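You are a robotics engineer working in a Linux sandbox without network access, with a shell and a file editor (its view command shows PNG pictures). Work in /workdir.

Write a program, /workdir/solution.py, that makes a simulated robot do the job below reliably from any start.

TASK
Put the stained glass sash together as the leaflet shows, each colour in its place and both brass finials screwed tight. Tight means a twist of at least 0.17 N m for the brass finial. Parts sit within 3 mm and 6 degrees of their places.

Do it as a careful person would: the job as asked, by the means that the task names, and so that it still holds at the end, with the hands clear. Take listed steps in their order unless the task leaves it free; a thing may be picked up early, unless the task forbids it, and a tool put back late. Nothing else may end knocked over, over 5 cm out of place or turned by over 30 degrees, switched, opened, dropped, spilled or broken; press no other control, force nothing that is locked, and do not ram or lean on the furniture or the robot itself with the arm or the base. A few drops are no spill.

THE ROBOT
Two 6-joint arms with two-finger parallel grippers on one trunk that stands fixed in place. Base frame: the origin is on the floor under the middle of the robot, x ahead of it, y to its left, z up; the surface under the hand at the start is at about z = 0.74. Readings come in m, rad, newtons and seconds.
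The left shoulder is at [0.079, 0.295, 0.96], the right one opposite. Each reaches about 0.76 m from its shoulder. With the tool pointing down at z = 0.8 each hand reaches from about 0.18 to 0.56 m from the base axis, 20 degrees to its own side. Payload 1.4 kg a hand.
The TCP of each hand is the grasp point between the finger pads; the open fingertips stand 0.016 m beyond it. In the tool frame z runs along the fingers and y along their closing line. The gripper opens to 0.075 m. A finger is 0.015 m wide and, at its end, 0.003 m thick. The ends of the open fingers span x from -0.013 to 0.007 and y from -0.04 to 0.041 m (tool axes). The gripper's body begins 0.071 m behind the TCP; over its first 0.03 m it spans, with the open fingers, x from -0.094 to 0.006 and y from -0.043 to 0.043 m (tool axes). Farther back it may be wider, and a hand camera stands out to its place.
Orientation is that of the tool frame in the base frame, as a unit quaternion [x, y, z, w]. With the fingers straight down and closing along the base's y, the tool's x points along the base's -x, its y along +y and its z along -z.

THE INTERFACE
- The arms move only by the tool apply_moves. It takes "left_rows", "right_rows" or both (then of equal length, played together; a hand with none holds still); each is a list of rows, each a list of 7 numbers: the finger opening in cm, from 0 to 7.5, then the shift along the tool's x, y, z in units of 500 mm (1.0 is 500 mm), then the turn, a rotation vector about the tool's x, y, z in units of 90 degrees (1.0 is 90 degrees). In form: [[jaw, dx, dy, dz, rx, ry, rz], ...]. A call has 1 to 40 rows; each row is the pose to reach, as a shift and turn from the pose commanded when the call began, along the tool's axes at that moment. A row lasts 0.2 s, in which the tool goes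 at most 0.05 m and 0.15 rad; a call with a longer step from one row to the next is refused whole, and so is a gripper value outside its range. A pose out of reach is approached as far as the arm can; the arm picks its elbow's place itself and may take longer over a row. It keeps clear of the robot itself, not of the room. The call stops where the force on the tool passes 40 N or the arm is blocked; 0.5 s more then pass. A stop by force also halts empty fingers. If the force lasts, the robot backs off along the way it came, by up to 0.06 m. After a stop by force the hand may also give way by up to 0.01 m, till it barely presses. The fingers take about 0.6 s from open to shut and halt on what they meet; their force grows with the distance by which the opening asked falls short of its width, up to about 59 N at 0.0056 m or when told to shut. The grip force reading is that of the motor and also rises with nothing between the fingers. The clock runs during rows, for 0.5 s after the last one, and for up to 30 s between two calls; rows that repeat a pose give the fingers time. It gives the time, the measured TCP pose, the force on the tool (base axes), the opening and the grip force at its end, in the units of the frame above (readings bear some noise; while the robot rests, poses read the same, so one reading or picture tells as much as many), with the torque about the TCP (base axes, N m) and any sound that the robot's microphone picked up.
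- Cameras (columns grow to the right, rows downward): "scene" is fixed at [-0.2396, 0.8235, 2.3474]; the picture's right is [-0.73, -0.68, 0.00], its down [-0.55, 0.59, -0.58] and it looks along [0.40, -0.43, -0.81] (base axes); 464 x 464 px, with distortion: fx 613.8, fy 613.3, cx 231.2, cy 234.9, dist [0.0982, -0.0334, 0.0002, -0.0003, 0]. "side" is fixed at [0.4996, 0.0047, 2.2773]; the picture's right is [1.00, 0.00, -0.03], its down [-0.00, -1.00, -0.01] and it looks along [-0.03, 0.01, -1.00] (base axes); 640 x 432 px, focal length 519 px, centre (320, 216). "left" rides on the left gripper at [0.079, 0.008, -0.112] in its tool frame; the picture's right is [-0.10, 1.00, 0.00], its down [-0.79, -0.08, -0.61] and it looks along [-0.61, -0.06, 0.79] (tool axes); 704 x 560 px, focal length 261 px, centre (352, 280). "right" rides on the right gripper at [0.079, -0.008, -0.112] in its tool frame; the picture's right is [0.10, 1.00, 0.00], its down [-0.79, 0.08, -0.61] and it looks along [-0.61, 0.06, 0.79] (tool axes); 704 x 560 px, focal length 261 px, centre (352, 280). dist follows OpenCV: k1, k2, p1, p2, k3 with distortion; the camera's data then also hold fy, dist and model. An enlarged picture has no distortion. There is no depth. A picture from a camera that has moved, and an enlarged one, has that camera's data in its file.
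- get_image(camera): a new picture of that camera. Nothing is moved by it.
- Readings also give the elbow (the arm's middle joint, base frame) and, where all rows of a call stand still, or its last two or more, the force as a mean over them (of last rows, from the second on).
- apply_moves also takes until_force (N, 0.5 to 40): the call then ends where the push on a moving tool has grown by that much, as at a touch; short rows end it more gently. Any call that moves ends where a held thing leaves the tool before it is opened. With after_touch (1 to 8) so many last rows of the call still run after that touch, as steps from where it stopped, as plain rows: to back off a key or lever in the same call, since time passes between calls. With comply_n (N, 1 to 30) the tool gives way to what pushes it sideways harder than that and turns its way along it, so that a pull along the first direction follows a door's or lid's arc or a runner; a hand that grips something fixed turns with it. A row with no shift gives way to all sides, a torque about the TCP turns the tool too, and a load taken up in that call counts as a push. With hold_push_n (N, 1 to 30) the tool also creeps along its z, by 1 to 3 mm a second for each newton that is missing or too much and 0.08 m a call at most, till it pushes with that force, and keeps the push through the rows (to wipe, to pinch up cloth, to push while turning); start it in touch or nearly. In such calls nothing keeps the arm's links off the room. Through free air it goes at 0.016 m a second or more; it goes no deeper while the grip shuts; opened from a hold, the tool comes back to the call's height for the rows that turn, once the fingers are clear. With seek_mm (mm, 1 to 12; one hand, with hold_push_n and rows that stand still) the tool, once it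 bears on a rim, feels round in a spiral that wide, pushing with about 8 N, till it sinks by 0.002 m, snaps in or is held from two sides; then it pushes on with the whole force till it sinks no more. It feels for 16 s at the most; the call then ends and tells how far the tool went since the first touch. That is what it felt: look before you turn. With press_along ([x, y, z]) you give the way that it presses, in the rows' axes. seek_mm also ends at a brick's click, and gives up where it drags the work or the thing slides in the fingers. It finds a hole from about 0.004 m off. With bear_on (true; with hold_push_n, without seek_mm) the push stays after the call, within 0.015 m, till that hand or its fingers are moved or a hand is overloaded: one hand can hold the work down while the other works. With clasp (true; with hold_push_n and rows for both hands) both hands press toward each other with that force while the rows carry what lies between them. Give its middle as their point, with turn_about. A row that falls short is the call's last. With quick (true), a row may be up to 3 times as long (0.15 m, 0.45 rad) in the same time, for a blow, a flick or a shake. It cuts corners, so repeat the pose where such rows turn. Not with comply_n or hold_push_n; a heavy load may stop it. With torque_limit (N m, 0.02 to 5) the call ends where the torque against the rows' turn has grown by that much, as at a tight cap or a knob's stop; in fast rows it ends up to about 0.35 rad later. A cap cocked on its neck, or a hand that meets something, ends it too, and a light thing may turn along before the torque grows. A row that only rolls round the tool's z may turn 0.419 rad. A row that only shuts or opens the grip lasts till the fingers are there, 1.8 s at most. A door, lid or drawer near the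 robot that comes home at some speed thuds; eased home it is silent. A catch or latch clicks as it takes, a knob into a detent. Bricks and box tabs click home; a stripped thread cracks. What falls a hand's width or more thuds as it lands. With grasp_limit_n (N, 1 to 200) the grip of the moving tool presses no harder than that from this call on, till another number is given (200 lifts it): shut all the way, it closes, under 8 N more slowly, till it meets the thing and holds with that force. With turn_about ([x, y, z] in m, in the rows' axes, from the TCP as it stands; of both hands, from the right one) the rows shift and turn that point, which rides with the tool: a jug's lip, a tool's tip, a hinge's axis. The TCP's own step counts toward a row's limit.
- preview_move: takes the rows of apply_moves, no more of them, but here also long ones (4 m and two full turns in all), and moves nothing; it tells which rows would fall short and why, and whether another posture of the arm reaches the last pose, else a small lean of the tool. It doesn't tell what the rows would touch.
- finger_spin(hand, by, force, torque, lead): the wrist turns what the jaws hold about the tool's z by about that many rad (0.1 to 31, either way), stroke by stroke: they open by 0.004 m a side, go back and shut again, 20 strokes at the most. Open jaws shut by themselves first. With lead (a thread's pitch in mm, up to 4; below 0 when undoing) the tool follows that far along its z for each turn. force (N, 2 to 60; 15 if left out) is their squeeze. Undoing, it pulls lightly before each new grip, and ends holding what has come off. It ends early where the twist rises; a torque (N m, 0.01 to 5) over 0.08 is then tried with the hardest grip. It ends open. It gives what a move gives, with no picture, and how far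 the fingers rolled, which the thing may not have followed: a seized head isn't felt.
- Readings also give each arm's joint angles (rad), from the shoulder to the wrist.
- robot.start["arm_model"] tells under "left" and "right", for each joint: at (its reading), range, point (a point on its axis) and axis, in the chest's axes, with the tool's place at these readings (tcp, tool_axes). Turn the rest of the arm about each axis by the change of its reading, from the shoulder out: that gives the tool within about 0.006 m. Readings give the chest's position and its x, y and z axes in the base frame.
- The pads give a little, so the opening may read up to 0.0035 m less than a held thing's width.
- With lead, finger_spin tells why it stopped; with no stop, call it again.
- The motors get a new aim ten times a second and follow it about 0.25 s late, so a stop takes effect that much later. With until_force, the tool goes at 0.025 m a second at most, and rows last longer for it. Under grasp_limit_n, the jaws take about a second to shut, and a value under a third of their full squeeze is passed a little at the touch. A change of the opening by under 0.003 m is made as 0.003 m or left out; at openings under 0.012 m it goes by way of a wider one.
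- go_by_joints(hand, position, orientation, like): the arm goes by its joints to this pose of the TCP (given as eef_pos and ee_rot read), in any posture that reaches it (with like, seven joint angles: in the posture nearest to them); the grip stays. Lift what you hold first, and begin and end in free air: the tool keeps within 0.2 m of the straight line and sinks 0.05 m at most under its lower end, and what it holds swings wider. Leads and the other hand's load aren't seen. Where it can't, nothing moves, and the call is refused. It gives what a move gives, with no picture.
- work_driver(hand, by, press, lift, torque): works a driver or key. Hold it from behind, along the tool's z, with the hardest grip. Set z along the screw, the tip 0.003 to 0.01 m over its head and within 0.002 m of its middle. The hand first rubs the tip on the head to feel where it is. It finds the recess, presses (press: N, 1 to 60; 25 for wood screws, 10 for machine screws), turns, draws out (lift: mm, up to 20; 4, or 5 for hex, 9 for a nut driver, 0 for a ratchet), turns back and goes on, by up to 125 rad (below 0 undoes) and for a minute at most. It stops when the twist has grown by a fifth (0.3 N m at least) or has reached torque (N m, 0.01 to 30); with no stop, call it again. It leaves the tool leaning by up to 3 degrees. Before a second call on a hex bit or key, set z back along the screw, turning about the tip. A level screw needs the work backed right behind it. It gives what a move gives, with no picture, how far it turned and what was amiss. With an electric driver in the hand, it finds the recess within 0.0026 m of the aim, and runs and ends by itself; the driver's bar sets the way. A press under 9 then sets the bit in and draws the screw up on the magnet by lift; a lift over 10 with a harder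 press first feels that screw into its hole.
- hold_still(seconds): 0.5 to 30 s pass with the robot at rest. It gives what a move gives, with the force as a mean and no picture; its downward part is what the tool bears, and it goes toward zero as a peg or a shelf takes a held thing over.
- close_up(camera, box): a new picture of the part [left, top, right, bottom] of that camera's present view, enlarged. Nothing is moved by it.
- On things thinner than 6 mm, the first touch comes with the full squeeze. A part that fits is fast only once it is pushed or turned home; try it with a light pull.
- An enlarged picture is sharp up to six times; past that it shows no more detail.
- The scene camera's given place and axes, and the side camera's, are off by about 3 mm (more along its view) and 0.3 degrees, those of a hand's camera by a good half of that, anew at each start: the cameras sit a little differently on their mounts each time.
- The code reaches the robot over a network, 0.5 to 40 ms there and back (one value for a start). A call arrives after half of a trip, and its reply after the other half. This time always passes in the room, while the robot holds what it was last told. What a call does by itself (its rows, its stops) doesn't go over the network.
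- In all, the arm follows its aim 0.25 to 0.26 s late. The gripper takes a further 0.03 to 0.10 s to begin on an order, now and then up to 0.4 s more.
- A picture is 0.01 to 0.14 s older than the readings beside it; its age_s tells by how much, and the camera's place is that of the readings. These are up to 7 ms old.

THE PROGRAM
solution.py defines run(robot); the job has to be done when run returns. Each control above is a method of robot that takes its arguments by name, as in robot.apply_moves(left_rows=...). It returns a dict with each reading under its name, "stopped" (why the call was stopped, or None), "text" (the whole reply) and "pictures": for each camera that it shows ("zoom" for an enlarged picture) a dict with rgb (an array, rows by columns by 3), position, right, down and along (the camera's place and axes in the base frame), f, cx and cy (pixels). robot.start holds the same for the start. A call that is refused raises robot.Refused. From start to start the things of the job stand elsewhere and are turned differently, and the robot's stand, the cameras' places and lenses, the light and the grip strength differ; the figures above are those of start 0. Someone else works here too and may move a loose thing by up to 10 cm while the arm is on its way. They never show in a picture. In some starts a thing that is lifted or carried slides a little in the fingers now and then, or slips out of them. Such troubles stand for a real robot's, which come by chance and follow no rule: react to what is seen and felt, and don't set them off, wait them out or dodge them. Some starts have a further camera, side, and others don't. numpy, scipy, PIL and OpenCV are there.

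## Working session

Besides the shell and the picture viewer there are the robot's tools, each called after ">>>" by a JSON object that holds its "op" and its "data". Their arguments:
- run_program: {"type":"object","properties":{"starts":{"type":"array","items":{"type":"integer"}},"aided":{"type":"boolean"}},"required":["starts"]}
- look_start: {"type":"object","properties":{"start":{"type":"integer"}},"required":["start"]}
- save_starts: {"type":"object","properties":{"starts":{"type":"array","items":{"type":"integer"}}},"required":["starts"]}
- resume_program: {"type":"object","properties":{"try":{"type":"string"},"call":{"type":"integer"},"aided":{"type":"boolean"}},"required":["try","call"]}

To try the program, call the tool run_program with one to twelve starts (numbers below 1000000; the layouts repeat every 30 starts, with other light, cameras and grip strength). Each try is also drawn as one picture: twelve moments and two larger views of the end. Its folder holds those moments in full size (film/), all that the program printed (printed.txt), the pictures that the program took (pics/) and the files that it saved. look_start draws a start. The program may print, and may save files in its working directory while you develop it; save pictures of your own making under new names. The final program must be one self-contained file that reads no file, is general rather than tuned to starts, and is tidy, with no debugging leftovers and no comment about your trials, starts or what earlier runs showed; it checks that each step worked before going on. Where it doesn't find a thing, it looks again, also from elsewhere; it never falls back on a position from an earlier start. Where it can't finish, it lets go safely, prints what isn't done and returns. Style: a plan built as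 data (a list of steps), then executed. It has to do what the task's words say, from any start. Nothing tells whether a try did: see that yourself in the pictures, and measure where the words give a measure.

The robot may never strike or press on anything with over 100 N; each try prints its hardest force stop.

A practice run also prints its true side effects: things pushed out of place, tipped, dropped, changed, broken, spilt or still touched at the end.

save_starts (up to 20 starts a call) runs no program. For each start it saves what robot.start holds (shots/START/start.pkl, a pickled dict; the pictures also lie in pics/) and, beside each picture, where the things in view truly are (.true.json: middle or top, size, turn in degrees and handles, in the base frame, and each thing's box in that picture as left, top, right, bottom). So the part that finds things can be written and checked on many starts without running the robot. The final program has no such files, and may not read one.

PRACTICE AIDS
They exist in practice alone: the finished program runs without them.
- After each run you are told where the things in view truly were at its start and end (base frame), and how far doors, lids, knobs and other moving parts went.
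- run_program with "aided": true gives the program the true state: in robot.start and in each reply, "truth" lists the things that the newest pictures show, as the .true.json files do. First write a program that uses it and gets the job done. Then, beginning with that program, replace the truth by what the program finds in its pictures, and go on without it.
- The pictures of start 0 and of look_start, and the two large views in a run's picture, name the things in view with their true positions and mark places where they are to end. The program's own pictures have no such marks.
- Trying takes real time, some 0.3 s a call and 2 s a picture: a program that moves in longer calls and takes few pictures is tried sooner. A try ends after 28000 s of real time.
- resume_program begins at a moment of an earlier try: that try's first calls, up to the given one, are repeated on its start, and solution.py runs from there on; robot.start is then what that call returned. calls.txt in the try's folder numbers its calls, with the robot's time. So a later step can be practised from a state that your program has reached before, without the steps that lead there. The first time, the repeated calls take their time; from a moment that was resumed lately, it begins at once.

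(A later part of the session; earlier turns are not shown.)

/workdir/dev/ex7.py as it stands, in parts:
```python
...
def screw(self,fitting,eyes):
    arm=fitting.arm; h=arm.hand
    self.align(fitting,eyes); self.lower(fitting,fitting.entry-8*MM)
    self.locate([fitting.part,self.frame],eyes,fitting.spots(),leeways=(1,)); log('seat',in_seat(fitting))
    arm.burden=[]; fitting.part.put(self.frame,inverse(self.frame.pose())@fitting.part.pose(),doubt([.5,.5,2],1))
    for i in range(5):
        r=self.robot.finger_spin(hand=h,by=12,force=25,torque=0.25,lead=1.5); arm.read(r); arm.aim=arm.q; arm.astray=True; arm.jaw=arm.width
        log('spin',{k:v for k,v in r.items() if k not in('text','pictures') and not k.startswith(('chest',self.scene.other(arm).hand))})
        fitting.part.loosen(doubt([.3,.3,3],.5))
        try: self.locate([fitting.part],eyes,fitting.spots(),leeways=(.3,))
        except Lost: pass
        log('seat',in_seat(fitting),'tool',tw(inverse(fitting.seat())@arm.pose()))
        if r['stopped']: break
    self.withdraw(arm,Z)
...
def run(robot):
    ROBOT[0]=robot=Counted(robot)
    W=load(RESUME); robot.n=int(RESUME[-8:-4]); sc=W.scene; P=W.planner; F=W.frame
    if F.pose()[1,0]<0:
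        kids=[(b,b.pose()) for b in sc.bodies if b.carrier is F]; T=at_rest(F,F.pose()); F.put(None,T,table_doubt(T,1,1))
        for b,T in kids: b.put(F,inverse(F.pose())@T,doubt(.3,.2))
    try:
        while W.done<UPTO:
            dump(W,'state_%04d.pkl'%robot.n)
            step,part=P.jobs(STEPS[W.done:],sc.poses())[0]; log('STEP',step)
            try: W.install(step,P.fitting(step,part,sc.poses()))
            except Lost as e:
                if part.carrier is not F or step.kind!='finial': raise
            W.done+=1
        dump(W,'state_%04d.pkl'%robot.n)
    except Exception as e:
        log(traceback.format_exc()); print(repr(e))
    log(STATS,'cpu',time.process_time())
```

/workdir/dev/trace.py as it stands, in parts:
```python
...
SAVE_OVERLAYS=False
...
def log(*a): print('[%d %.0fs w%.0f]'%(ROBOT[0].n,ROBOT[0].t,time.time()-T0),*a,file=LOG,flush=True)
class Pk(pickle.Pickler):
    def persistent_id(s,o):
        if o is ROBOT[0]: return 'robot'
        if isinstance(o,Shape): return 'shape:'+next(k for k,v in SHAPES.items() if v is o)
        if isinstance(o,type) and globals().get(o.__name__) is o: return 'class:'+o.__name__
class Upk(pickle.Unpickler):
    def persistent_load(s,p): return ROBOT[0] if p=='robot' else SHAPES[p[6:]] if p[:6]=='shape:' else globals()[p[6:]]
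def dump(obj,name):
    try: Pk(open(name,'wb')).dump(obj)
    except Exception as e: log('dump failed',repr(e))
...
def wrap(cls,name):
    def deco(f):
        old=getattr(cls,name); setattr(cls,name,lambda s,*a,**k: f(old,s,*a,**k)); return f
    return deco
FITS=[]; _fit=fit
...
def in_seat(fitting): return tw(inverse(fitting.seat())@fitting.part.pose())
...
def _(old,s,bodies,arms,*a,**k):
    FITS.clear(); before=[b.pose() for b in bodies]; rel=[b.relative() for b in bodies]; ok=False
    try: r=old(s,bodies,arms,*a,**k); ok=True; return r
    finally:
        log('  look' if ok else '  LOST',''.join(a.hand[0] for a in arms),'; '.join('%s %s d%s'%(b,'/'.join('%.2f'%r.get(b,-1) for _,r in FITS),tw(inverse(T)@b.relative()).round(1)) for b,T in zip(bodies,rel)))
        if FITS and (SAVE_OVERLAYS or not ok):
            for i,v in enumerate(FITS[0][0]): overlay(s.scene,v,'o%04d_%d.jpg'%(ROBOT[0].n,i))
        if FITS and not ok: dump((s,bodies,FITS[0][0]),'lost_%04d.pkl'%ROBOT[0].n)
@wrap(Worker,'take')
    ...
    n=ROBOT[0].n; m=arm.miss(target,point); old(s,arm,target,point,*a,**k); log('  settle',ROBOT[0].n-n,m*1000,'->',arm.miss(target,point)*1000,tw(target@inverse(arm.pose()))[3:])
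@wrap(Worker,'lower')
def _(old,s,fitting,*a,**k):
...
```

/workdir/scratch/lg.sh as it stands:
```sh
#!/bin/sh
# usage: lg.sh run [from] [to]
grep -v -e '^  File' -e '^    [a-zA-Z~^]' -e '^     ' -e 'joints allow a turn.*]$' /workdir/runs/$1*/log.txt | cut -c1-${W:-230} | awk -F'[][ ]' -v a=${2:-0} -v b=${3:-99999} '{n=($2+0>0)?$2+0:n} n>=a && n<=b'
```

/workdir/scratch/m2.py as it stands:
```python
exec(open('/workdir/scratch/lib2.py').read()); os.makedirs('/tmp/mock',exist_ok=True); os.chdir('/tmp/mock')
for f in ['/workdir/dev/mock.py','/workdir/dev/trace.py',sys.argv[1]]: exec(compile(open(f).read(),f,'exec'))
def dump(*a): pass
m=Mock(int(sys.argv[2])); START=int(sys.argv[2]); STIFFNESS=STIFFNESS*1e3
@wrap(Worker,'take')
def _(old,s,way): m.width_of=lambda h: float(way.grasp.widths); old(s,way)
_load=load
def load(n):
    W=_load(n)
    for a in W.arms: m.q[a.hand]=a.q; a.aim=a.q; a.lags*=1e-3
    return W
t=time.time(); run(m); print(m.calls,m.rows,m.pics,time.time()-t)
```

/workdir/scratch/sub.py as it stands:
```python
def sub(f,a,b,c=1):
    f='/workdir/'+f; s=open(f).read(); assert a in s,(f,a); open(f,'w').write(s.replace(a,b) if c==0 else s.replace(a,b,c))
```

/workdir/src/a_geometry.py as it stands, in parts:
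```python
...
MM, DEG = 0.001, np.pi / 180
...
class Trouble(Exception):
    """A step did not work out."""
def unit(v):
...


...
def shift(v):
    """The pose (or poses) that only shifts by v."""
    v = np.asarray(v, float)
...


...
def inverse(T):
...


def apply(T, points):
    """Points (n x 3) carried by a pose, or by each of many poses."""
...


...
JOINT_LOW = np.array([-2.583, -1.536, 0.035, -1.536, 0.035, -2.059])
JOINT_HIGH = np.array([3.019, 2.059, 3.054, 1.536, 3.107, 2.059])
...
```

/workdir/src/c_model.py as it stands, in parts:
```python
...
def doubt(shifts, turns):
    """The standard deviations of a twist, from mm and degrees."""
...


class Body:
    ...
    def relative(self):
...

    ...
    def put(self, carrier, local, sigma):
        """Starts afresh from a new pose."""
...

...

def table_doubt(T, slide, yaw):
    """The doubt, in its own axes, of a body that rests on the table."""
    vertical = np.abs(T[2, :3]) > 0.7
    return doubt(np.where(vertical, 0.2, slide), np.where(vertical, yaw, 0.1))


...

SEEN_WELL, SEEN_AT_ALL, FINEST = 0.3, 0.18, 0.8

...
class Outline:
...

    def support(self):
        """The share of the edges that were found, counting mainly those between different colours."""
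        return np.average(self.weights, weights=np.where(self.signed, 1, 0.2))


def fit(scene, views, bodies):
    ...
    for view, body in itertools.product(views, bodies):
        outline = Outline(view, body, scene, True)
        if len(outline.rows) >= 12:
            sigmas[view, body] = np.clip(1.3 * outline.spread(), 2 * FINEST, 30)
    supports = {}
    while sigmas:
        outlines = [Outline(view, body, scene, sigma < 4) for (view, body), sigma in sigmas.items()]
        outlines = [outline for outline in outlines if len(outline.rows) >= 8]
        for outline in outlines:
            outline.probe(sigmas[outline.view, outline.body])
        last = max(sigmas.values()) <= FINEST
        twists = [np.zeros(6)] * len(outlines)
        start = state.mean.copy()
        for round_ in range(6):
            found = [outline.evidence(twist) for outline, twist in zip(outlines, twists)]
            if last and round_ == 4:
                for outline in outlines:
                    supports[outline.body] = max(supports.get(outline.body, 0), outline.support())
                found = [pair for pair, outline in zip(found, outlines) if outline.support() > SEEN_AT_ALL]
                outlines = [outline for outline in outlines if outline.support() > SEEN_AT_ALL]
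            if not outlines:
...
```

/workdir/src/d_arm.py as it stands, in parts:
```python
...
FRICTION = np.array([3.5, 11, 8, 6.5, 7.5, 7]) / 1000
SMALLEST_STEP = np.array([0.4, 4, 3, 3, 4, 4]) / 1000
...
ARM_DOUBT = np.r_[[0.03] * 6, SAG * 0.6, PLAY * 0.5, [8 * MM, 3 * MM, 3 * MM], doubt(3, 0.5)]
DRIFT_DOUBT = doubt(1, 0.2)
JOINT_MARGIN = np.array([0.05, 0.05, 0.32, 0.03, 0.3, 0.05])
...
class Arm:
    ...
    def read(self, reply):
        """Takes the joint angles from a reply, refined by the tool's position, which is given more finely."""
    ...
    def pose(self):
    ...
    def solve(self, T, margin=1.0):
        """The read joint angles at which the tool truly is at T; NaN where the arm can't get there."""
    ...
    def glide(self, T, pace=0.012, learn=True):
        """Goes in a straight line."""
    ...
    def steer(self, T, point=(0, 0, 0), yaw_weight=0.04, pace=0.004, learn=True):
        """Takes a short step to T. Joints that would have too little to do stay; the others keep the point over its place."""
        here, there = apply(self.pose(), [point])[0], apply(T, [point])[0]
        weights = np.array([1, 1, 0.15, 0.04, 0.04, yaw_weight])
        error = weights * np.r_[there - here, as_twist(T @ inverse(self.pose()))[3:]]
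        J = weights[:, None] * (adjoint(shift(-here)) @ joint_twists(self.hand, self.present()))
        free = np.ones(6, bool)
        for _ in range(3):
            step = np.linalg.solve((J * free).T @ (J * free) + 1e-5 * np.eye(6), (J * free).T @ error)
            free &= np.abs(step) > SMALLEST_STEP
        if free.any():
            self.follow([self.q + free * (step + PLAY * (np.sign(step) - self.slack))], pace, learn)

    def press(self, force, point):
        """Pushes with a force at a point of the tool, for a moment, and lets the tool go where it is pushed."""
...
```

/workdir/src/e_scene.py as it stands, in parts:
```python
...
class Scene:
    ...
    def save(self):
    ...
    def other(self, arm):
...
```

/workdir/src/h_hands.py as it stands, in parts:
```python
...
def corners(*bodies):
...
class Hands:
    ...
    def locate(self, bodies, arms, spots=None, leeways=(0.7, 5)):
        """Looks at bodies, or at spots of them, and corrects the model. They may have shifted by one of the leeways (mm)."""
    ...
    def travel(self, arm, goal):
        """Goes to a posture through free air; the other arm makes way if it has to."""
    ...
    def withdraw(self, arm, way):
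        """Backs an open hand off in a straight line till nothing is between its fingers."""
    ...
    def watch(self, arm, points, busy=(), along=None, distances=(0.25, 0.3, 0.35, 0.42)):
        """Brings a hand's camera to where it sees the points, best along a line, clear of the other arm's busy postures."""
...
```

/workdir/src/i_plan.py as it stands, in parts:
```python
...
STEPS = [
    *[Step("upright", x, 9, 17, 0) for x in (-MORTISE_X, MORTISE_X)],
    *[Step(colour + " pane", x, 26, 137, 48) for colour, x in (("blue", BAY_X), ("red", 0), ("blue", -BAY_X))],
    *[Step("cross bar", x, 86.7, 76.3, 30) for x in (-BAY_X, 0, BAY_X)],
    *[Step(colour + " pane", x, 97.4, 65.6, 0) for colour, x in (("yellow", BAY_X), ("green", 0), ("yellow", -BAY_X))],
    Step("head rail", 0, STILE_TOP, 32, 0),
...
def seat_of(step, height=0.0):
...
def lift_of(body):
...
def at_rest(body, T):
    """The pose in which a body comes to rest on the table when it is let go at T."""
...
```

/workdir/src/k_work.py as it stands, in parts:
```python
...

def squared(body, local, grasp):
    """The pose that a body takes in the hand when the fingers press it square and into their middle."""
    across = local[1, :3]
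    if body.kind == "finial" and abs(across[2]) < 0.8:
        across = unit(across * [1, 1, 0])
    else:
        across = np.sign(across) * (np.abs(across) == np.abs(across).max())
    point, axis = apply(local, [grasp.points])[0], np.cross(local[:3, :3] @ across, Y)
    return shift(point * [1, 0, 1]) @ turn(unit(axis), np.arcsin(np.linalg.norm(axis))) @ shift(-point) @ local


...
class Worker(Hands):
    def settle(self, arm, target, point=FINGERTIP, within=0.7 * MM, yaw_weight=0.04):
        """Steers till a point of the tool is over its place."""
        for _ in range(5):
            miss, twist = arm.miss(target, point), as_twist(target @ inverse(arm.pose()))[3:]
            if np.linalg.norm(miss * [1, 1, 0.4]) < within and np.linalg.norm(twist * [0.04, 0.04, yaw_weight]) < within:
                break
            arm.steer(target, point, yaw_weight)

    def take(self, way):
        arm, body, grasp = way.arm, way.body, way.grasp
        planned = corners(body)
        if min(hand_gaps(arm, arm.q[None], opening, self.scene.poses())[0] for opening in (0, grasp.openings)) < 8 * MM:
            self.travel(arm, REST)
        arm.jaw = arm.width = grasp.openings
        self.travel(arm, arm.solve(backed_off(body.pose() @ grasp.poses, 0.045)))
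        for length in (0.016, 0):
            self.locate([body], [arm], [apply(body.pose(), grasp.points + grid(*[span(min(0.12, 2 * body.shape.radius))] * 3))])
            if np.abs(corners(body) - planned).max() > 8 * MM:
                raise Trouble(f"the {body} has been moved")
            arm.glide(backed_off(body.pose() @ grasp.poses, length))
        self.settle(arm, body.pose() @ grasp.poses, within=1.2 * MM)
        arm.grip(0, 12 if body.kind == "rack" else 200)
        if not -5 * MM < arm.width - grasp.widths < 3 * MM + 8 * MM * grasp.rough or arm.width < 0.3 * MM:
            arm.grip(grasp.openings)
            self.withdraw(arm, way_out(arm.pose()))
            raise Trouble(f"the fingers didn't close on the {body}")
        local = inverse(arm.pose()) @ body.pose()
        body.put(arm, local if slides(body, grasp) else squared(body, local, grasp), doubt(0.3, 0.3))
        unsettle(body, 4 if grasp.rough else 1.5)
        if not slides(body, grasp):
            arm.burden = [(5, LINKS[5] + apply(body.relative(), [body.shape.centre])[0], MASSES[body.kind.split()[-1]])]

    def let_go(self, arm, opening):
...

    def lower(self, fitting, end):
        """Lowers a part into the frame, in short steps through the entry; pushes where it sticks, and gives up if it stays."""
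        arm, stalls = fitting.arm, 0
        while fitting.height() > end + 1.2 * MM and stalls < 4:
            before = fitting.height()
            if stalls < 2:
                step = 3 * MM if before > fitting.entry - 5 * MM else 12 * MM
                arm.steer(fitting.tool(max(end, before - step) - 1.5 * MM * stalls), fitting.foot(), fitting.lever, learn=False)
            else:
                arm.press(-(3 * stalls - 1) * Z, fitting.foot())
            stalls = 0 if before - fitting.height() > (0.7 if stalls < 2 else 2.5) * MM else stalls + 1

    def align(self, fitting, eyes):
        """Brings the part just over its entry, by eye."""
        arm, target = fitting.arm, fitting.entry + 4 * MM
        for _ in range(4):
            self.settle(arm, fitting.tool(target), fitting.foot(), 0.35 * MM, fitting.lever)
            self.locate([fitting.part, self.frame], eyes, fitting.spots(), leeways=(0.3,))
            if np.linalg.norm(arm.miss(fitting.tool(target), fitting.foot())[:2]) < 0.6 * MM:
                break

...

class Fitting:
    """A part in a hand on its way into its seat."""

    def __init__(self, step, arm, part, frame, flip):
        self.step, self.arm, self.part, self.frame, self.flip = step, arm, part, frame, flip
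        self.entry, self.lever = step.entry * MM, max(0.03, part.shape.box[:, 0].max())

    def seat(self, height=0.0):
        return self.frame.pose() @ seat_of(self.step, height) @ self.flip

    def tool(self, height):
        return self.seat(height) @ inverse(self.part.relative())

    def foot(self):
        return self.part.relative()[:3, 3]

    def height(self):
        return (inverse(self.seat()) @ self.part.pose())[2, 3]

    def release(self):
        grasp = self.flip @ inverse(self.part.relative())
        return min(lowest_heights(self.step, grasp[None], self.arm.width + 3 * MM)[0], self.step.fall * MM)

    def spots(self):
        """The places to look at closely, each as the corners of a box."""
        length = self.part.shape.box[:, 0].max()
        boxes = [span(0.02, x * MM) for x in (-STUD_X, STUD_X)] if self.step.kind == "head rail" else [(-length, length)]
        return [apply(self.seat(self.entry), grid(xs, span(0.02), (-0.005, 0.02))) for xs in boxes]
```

View /workdir/scratch/a.png

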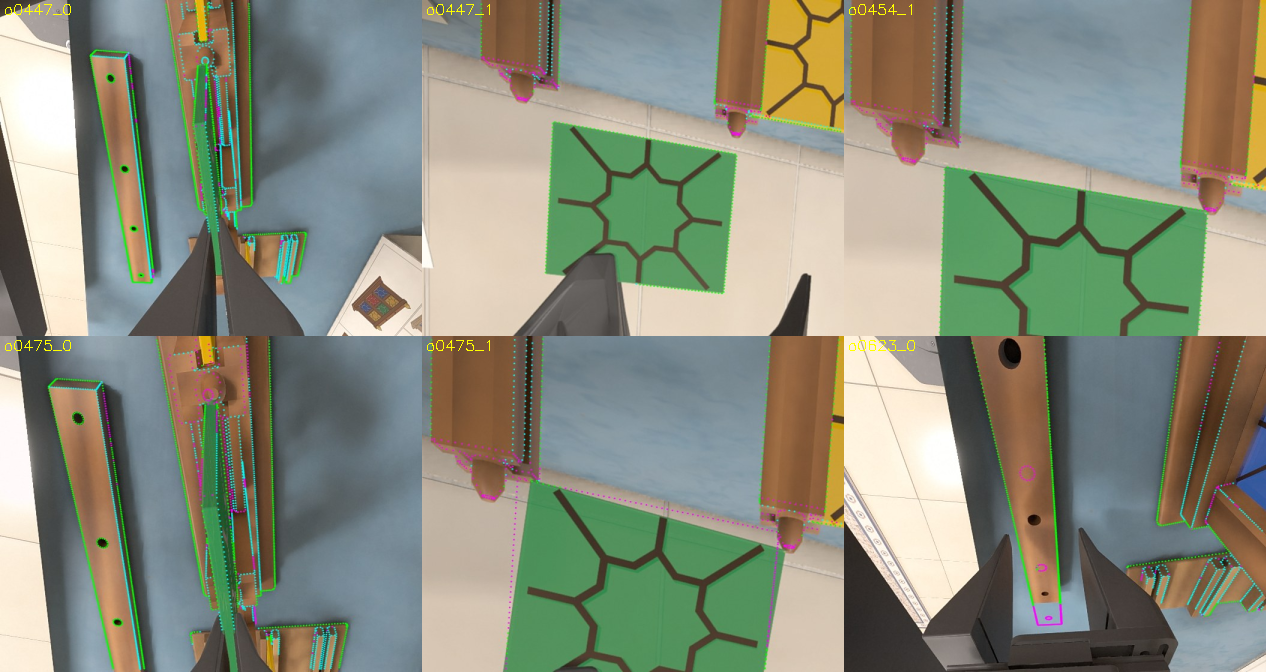

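```bash
cd /workdir
python - <<'EOF'
exec(open('/workdir/scratch/sub.py').read())
sub('src/c_model.py','''def table_doubt(T, slide, yaw):
    """The doubt, in its own axes, of a body that rests on the table."""
    vertical = np.abs(T[2, :3]) > 0.7
    return doubt(np.where(vertical, 0.2, slide), np.where(vertical, yaw, 0.1))
''','''def table_doubt(T, slide, yaw):
    """The doubt, in its own axes, of a body that rests on the table."""
    vertical = np.abs(T[2, :3]) > 0.7
    return doubt(np.where(vertical, 0.02, slide), np.where(vertical, yaw, 0.01))
''')
sub('src/c_model.py','''    def support(self):
        """The share of the edges that were found, counting mainly those between different colours."""
        return np.average(self.weights, weights=np.where(self.signed, 1, 0.2))

''','''    def coverage(self):
        """How well the edges that were found, and all of them, fix each direction; those between colours count the most."""
        ways = unit(self.rows[:, :3])
        weighted = ways.T * np.where(self.signed, 1, 0.2)
        return np.array([weighted * self.weights @ ways, weighted @ ways])


def support(coverage):
    """The share of the edges that were found, in the direction for which it is least."""
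    found, expected = coverage
    floor = (0.01 * np.trace(expected) + 2) * np.eye(3)
    return np.linalg.eigvals(np.linalg.solve(expected + floor, found + floor * np.trace(found) / np.trace(expected))).real.min()

''')
sub('src/c_model.py','''                for outline in outlines:
                    supports[outline.body] = max(supports.get(outline.body, 0), outline.support())
                found = [pair for pair, outline in zip(found, outlines) if outline.support() > SEEN_AT_ALL]
                outlines = [outline for outline in outlines if outline.support() > SEEN_AT_ALL]
''','''                supports = {body: support(sum(outline.coverage() for outline in outlines if outline.body is body))
                            for body in {outline.body for outline in outlines}}
                found = [pair for pair, outline in zip(found, outlines) if supports[outline.body] > SEEN_AT_ALL]
                outlines = [outline for outline in outlines if supports[outline.body] > SEEN_AT_ALL]
''')
sub('src/c_model.py','SEEN_WELL, SEEN_AT_ALL, FINEST = 0.3, 0.18, 0.8','SEEN_WELL, SEEN_AT_ALL, FINEST = 0.24, 0.15, 0.8')
sub('src/d_arm.py','DRIFT_DOUBT = doubt(1, 0.2)','DRIFT_DOUBT = doubt(1.2, 0.3)')
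sub('src/d_arm.py','''            free &= np.abs(step) > SMALLEST_STEP
''','''            free &= (np.abs(step) > SMALLEST_STEP) & (self.q + step > JOINT_LOW + FRICTION) & (self.q + step < JOINT_HIGH - FRICTION)
''')
s=open('src/k_work.py').read()
i=s.index('    def lower(self'); j=s.index('class Fitting')
s=s[:i]+'''    def align(self, fitting, eyes, height):
        """Brings the part over its entry, by eye."""
        arm = fitting.arm
        for _ in range(3):
            self.settle(arm, fitting.tool(height), fitting.foot(), 0.6 * MM, fitting.lever)
            foreseen = fitting.tool(height)
            self.locate([fitting.part, self.frame], eyes, fitting.spots(), leeways=(0.5,))
            if np.linalg.norm(apply(inverse(foreseen) @ fitting.tool(height), [fitting.foot()]) - fitting.foot()) < 1.2 * MM:
                break

    def enter(self, fitting, aside, pushes):
        """Lowers the part through its entry in short steps; pushes where it sticks. Tells whether it got in."""
        arm, foot, stalls = fitting.arm, fitting.foot(), 0
        self.settle(arm, fitting.tool(fitting.entry + 3 * MM, aside), foot, 0.4 * MM, fitting.lever)
        while fitting.height() > fitting.entry - 8 * MM:
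            before = fitting.height()
            if stalls < 2:
                arm.steer(fitting.tool(before - (3.5 + 2 * stalls) * MM, aside), foot, fitting.lever, learn=False)
            elif stalls < 4 and (pushes or before < fitting.entry - 2 * MM):
                arm.press(-(3 * stalls - 2) * Z, foot)
            else:
                return False
            stalls = 0 if before - fitting.height() > (1 if stalls < 2 else 2.5) * MM else stalls + 1
        return True

    def lower(self, fitting):
        """Lowers the part as far as the hand can follow it. Tells whether it got deep enough to be let go."""
        arm, end = fitting.arm, fitting.release()
        for _ in range(6):
            before = fitting.height()
            if before < end + 1.5 * MM:
                break
            arm.glide(fitting.tool(max(end, before - 0.04)), 0.007, learn=False)
            if before - fitting.height() < 1 * MM:
                arm.press(-6 * Z, fitting.foot())
                if before - fitting.height() < 2 * MM:
                    break
        return fitting.height() < max(end + 4 * MM, 0.6 * fitting.entry)

    def install(self, step, way):
        """Takes a part and sets it into the frame."""
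        arm, part = way.arm, way.body
        lift = lift_of(part)
        self.take(way)
        arm.glide(shift(lift * Z) @ arm.pose(), 0.008, learn=False)
        fitting = Fitting(step, arm, part, self.frame, way.goal)
        self.travel(arm, arm.solve(fitting.tool(fitting.entry + 0.022), margin=0.5))
        busy = arm.solve(np.array([fitting.tool(fitting.entry), fitting.tool(fitting.release())]), margin=0)
        eyes = [arm] + self.watch(self.scene.other(arm), np.vstack(fitting.spots()), busy, arm.pose()[:3, 1])
        self.locate([part, self.frame], eyes, [corners(part, self.frame)])
        if step.kind == "finial":
            return self.screw(fitting, eyes)
        self.align(fitting, eyes, fitting.entry + (15 if step.entry > 60 else 7) * MM)
        for attempt, aside in enumerate(PECKS):
            if self.enter(fitting, aside, attempt > 1) and self.lower(fitting):
                break
            arm.glide(fitting.tool(fitting.entry + 5 * MM), 0.005, learn=False)
            self.locate([part, self.frame], eyes, fitting.spots(), leeways=(1, 4))
        else:
            raise Trouble(f"the {part} doesn't go in")
        self.let_go(arm, way.grasp.widths + 12 * MM)
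        part.put(self.frame, seat_of(step) @ way.goal, doubt([0.5, 0.5, 2], 0.7))
        self.withdraw(arm, Z)
        self.locate([part], eyes, leeways=(1.5,))
        if np.linalg.norm(part.relative()[:3, 3] - seat_of(step)[:3, 3]) > 2.5 * MM:
            raise Trouble(f"the {part} doesn't sit in its place")
        part.put(self.frame, seat_of(step) @ way.goal, doubt([0.3, 0.3, 0.1], 0.3))


'''+s[j:]
s=s.replace('''    def tool(self, height):
        return self.seat(height) @ inverse(self.part.relative())
''','''    def tool(self, height, aside=(0, 0)):
        return self.seat(height) @ shift([*aside, 0]) @ inverse(self.part.relative())
''')
s=s.replace('''def squared(body''','''PECKS = np.array([[0, 0], [0, 0], [0.7, 0], [-0.7, 0], [0, 0.6], [0, -0.6], [1.4, 0], [-1.4, 0]]) * MM


def squared(body''')
s=s.replace('''        self.scene''','''        self.scene''').replace("for _ in range(5):\n            miss, twist","for _ in range(4):\n            miss, twist").replace("miss * [1, 1, 0.4]","miss * [1, 1, 0.25]")
open('src/k_work.py','w').write(s)
s=open('dev/trace.py').read()
i=s.index("@wrap(Worker,'lower')")
s=s[:i]+'''def traced(name):
    @wrap(Worker,name)
    def _(old,s,fitting,*a,**k):
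        saved={n:getattr(Arm,n) for n in ('steer','press','glide')}; tr=[]
        for n,f in saved.items(): setattr(Arm,n,lambda a_,*b,f=f,n=n,**c: (f(a_,*b,**c),tr.append(('' if n=='steer' else n[0].upper())+'(%.1f %.1f %.1f)'%tuple(in_seat(fitting)[:3])))[0])
        r=None
        try: r=old(s,fitting,*a,**k); return r
        finally:
            for n,f in saved.items(): setattr(Arm,n,f)
            log('  '+name,r,' '.join(tr),in_seat(fitting)[3:].round(1))
traced('enter'); traced('lower')
'''
s=s.replace('''        if isinstance(o,Shape)''','''        if isinstance(o,np.ndarray) and o.dtype==np.uint8 and o.ndim==3: return ('png',cv2.imencode('.jpg',o,[cv2.IMWRITE_JPEG_QUALITY,97])[1].tobytes())
        if isinstance(o,Shape)''').replace("return ROBOT[0] if p=='robot' else","return cv2.imdecode(np.frombuffer(p[1],np.uint8),1) if p[0]=='png' else ROBOT[0] if p=='robot' else")
s=s.replace('''    try: r=old(s,bodies,arms,*a,**k); ok=True; return r
''','''    saved=s.scene.save()
    try: r=old(s,bodies,arms,*a,**k); ok=True; return r
''').replace('''if FITS and not ok: dump((s,bodies,FITS[0][0]),'lost_%04d.pkl'%ROBOT[0].n)''','''if FITS and (SAVE_OVERLAYS or not ok): dump((s.scene,saved,bodies,FITS[0][0]),'loc_%04d.pkl'%ROBOT[0].n)''')
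open('dev/trace.py','w').write(s)
sub('dev/ex7.py','self.align(fitting,eyes); self.lower(fitting,fitting.entry-8*MM)','self.align(fitting,eyes,fitting.entry+7*MM); self.enter(fitting,(0,0),False)')
sub('dev/ex7.py','''            W.done+=1
''','''            W.done=11 if W.done==2 else W.done+1
''')
sub('dev/ex7.py','''    try:
        while''','''    T=F.pose(); T=at_rest(F,T); F.put(None,T,table_doubt(T,1,.5))
    for b in sc.bodies:
        if b.carrier is None and b is not F: T=at_rest(b,b.pose()); b.put(None,T,table_doubt(T,1,1))
    for b,st in zip(sorted([b for b in sc.bodies if b.carrier is F],key=lambda b:b.relative()[0,3]),STEPS): b.put(F,seat_of(st),doubt([.3,.3,.1],.3))
    try:
        while''')
EOF
OMP_NUM_THREADS=1 python scratch/m2.py /workdir/dev/ex7.py 7 > scratch/mock.txt 2>&1; grep -e STEP -e Error -e Trouble -e enter -e lower scratch/mock.txt | cut -c1-150;  dev/build.sh dev/trace.py dev/ex7.py
```

```text
[146 0s w0] STEP Step(kind='blue pane', x=87.4, z=26, entry=137, fall=48)
[165 0s w1]   enter True (-0.2 -0.2 140.2) (-0.0 -0.1 136.8) (0.0 -0.0 133.3) (-0.0 -0.0 129.9) (-0.0 -0.1 126.5) [ 0.1 -0.1 -0. ]
[168 0s w1]   lower True G(-0.1 -0.1 86.5) G(-0.1 -0.1 46.4) G(-0.1 -0.1 35.9) [-0.  0.  0.]
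[173 0s w1] STEP Step(kind='head rail', x=0, z=163, entry=32, fall=0)
[195 0s w5]   enter True (0.0 0.1 35.1) (-0.0 0.1 31.6) (-0.0 0.1 28.2) (-0.0 0.1 24.8) (-0.0 0.1 21.3) [-0.  -0.2  0.1]
[196 0s w5]   lower True G(0.2 0.1 -0.0) [ 0. -0.  0.]
[201 0s w5] STEP Step(kind='finial', x=-136, z=183, entry=12, fall=0)
[221 0s w6]   enter True (0.0 -0.0 15.1) (0.0 -0.0 11.6) (0.0 -0.0 8.2) (0.0 -0.0 4.7) (0.0 -0.0 1.3) [-0.1  0.1  0.1]
[227 0s w6] STEP Step(kind='finial', x=136, z=183, entry=12, fall=0)
[246 0s w6]   enter True (-0.1 -0.0 15.2) (-0.0 -0.0 11.7) (-0.0 -0.0 8.3) (-0.0 -0.0 4.9) (-0.0 -0.0 1.5) [-0.   0.  -0.1]
```

```bash
cd /workdir && wc -l src/*.py dev/*.py && ls runs 2>/dev/null | tail -20; ls
```

```text
   155 src/a_geometry.py
   163 src/b_shapes.py
   236 src/c_model.py
   167 src/d_arm.py
   184 src/e_scene.py
    90 src/g_grasps.py
   113 src/h_hands.py
   264 src/i_plan.py
   184 src/k_work.py
    27 dev/devlib.py
    32 dev/ex1.py
    51 dev/ex2.py
    35 dev/ex3.py
    45 dev/ex4.py
    32 dev/ex5.py
    26 dev/ex6.py
    38 dev/ex7.py
    57 dev/ex_base.py
    76 dev/geom.py
    61 dev/kin.py
    29 dev/mock.py
    49 dev/models_dev.py
    63 dev/trace.py
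    74 dev/vision_dev.py
  2251 total
003_start1
004_start0
005_start0
006_start0
007_start15
007_start20
008_start4
009_start0
010_start0
011_start7
012_start7
013_start7
014_start7
015_start7
__pycache__
dev
pics
runs
scratch
shots
solution.py
src
start0
```

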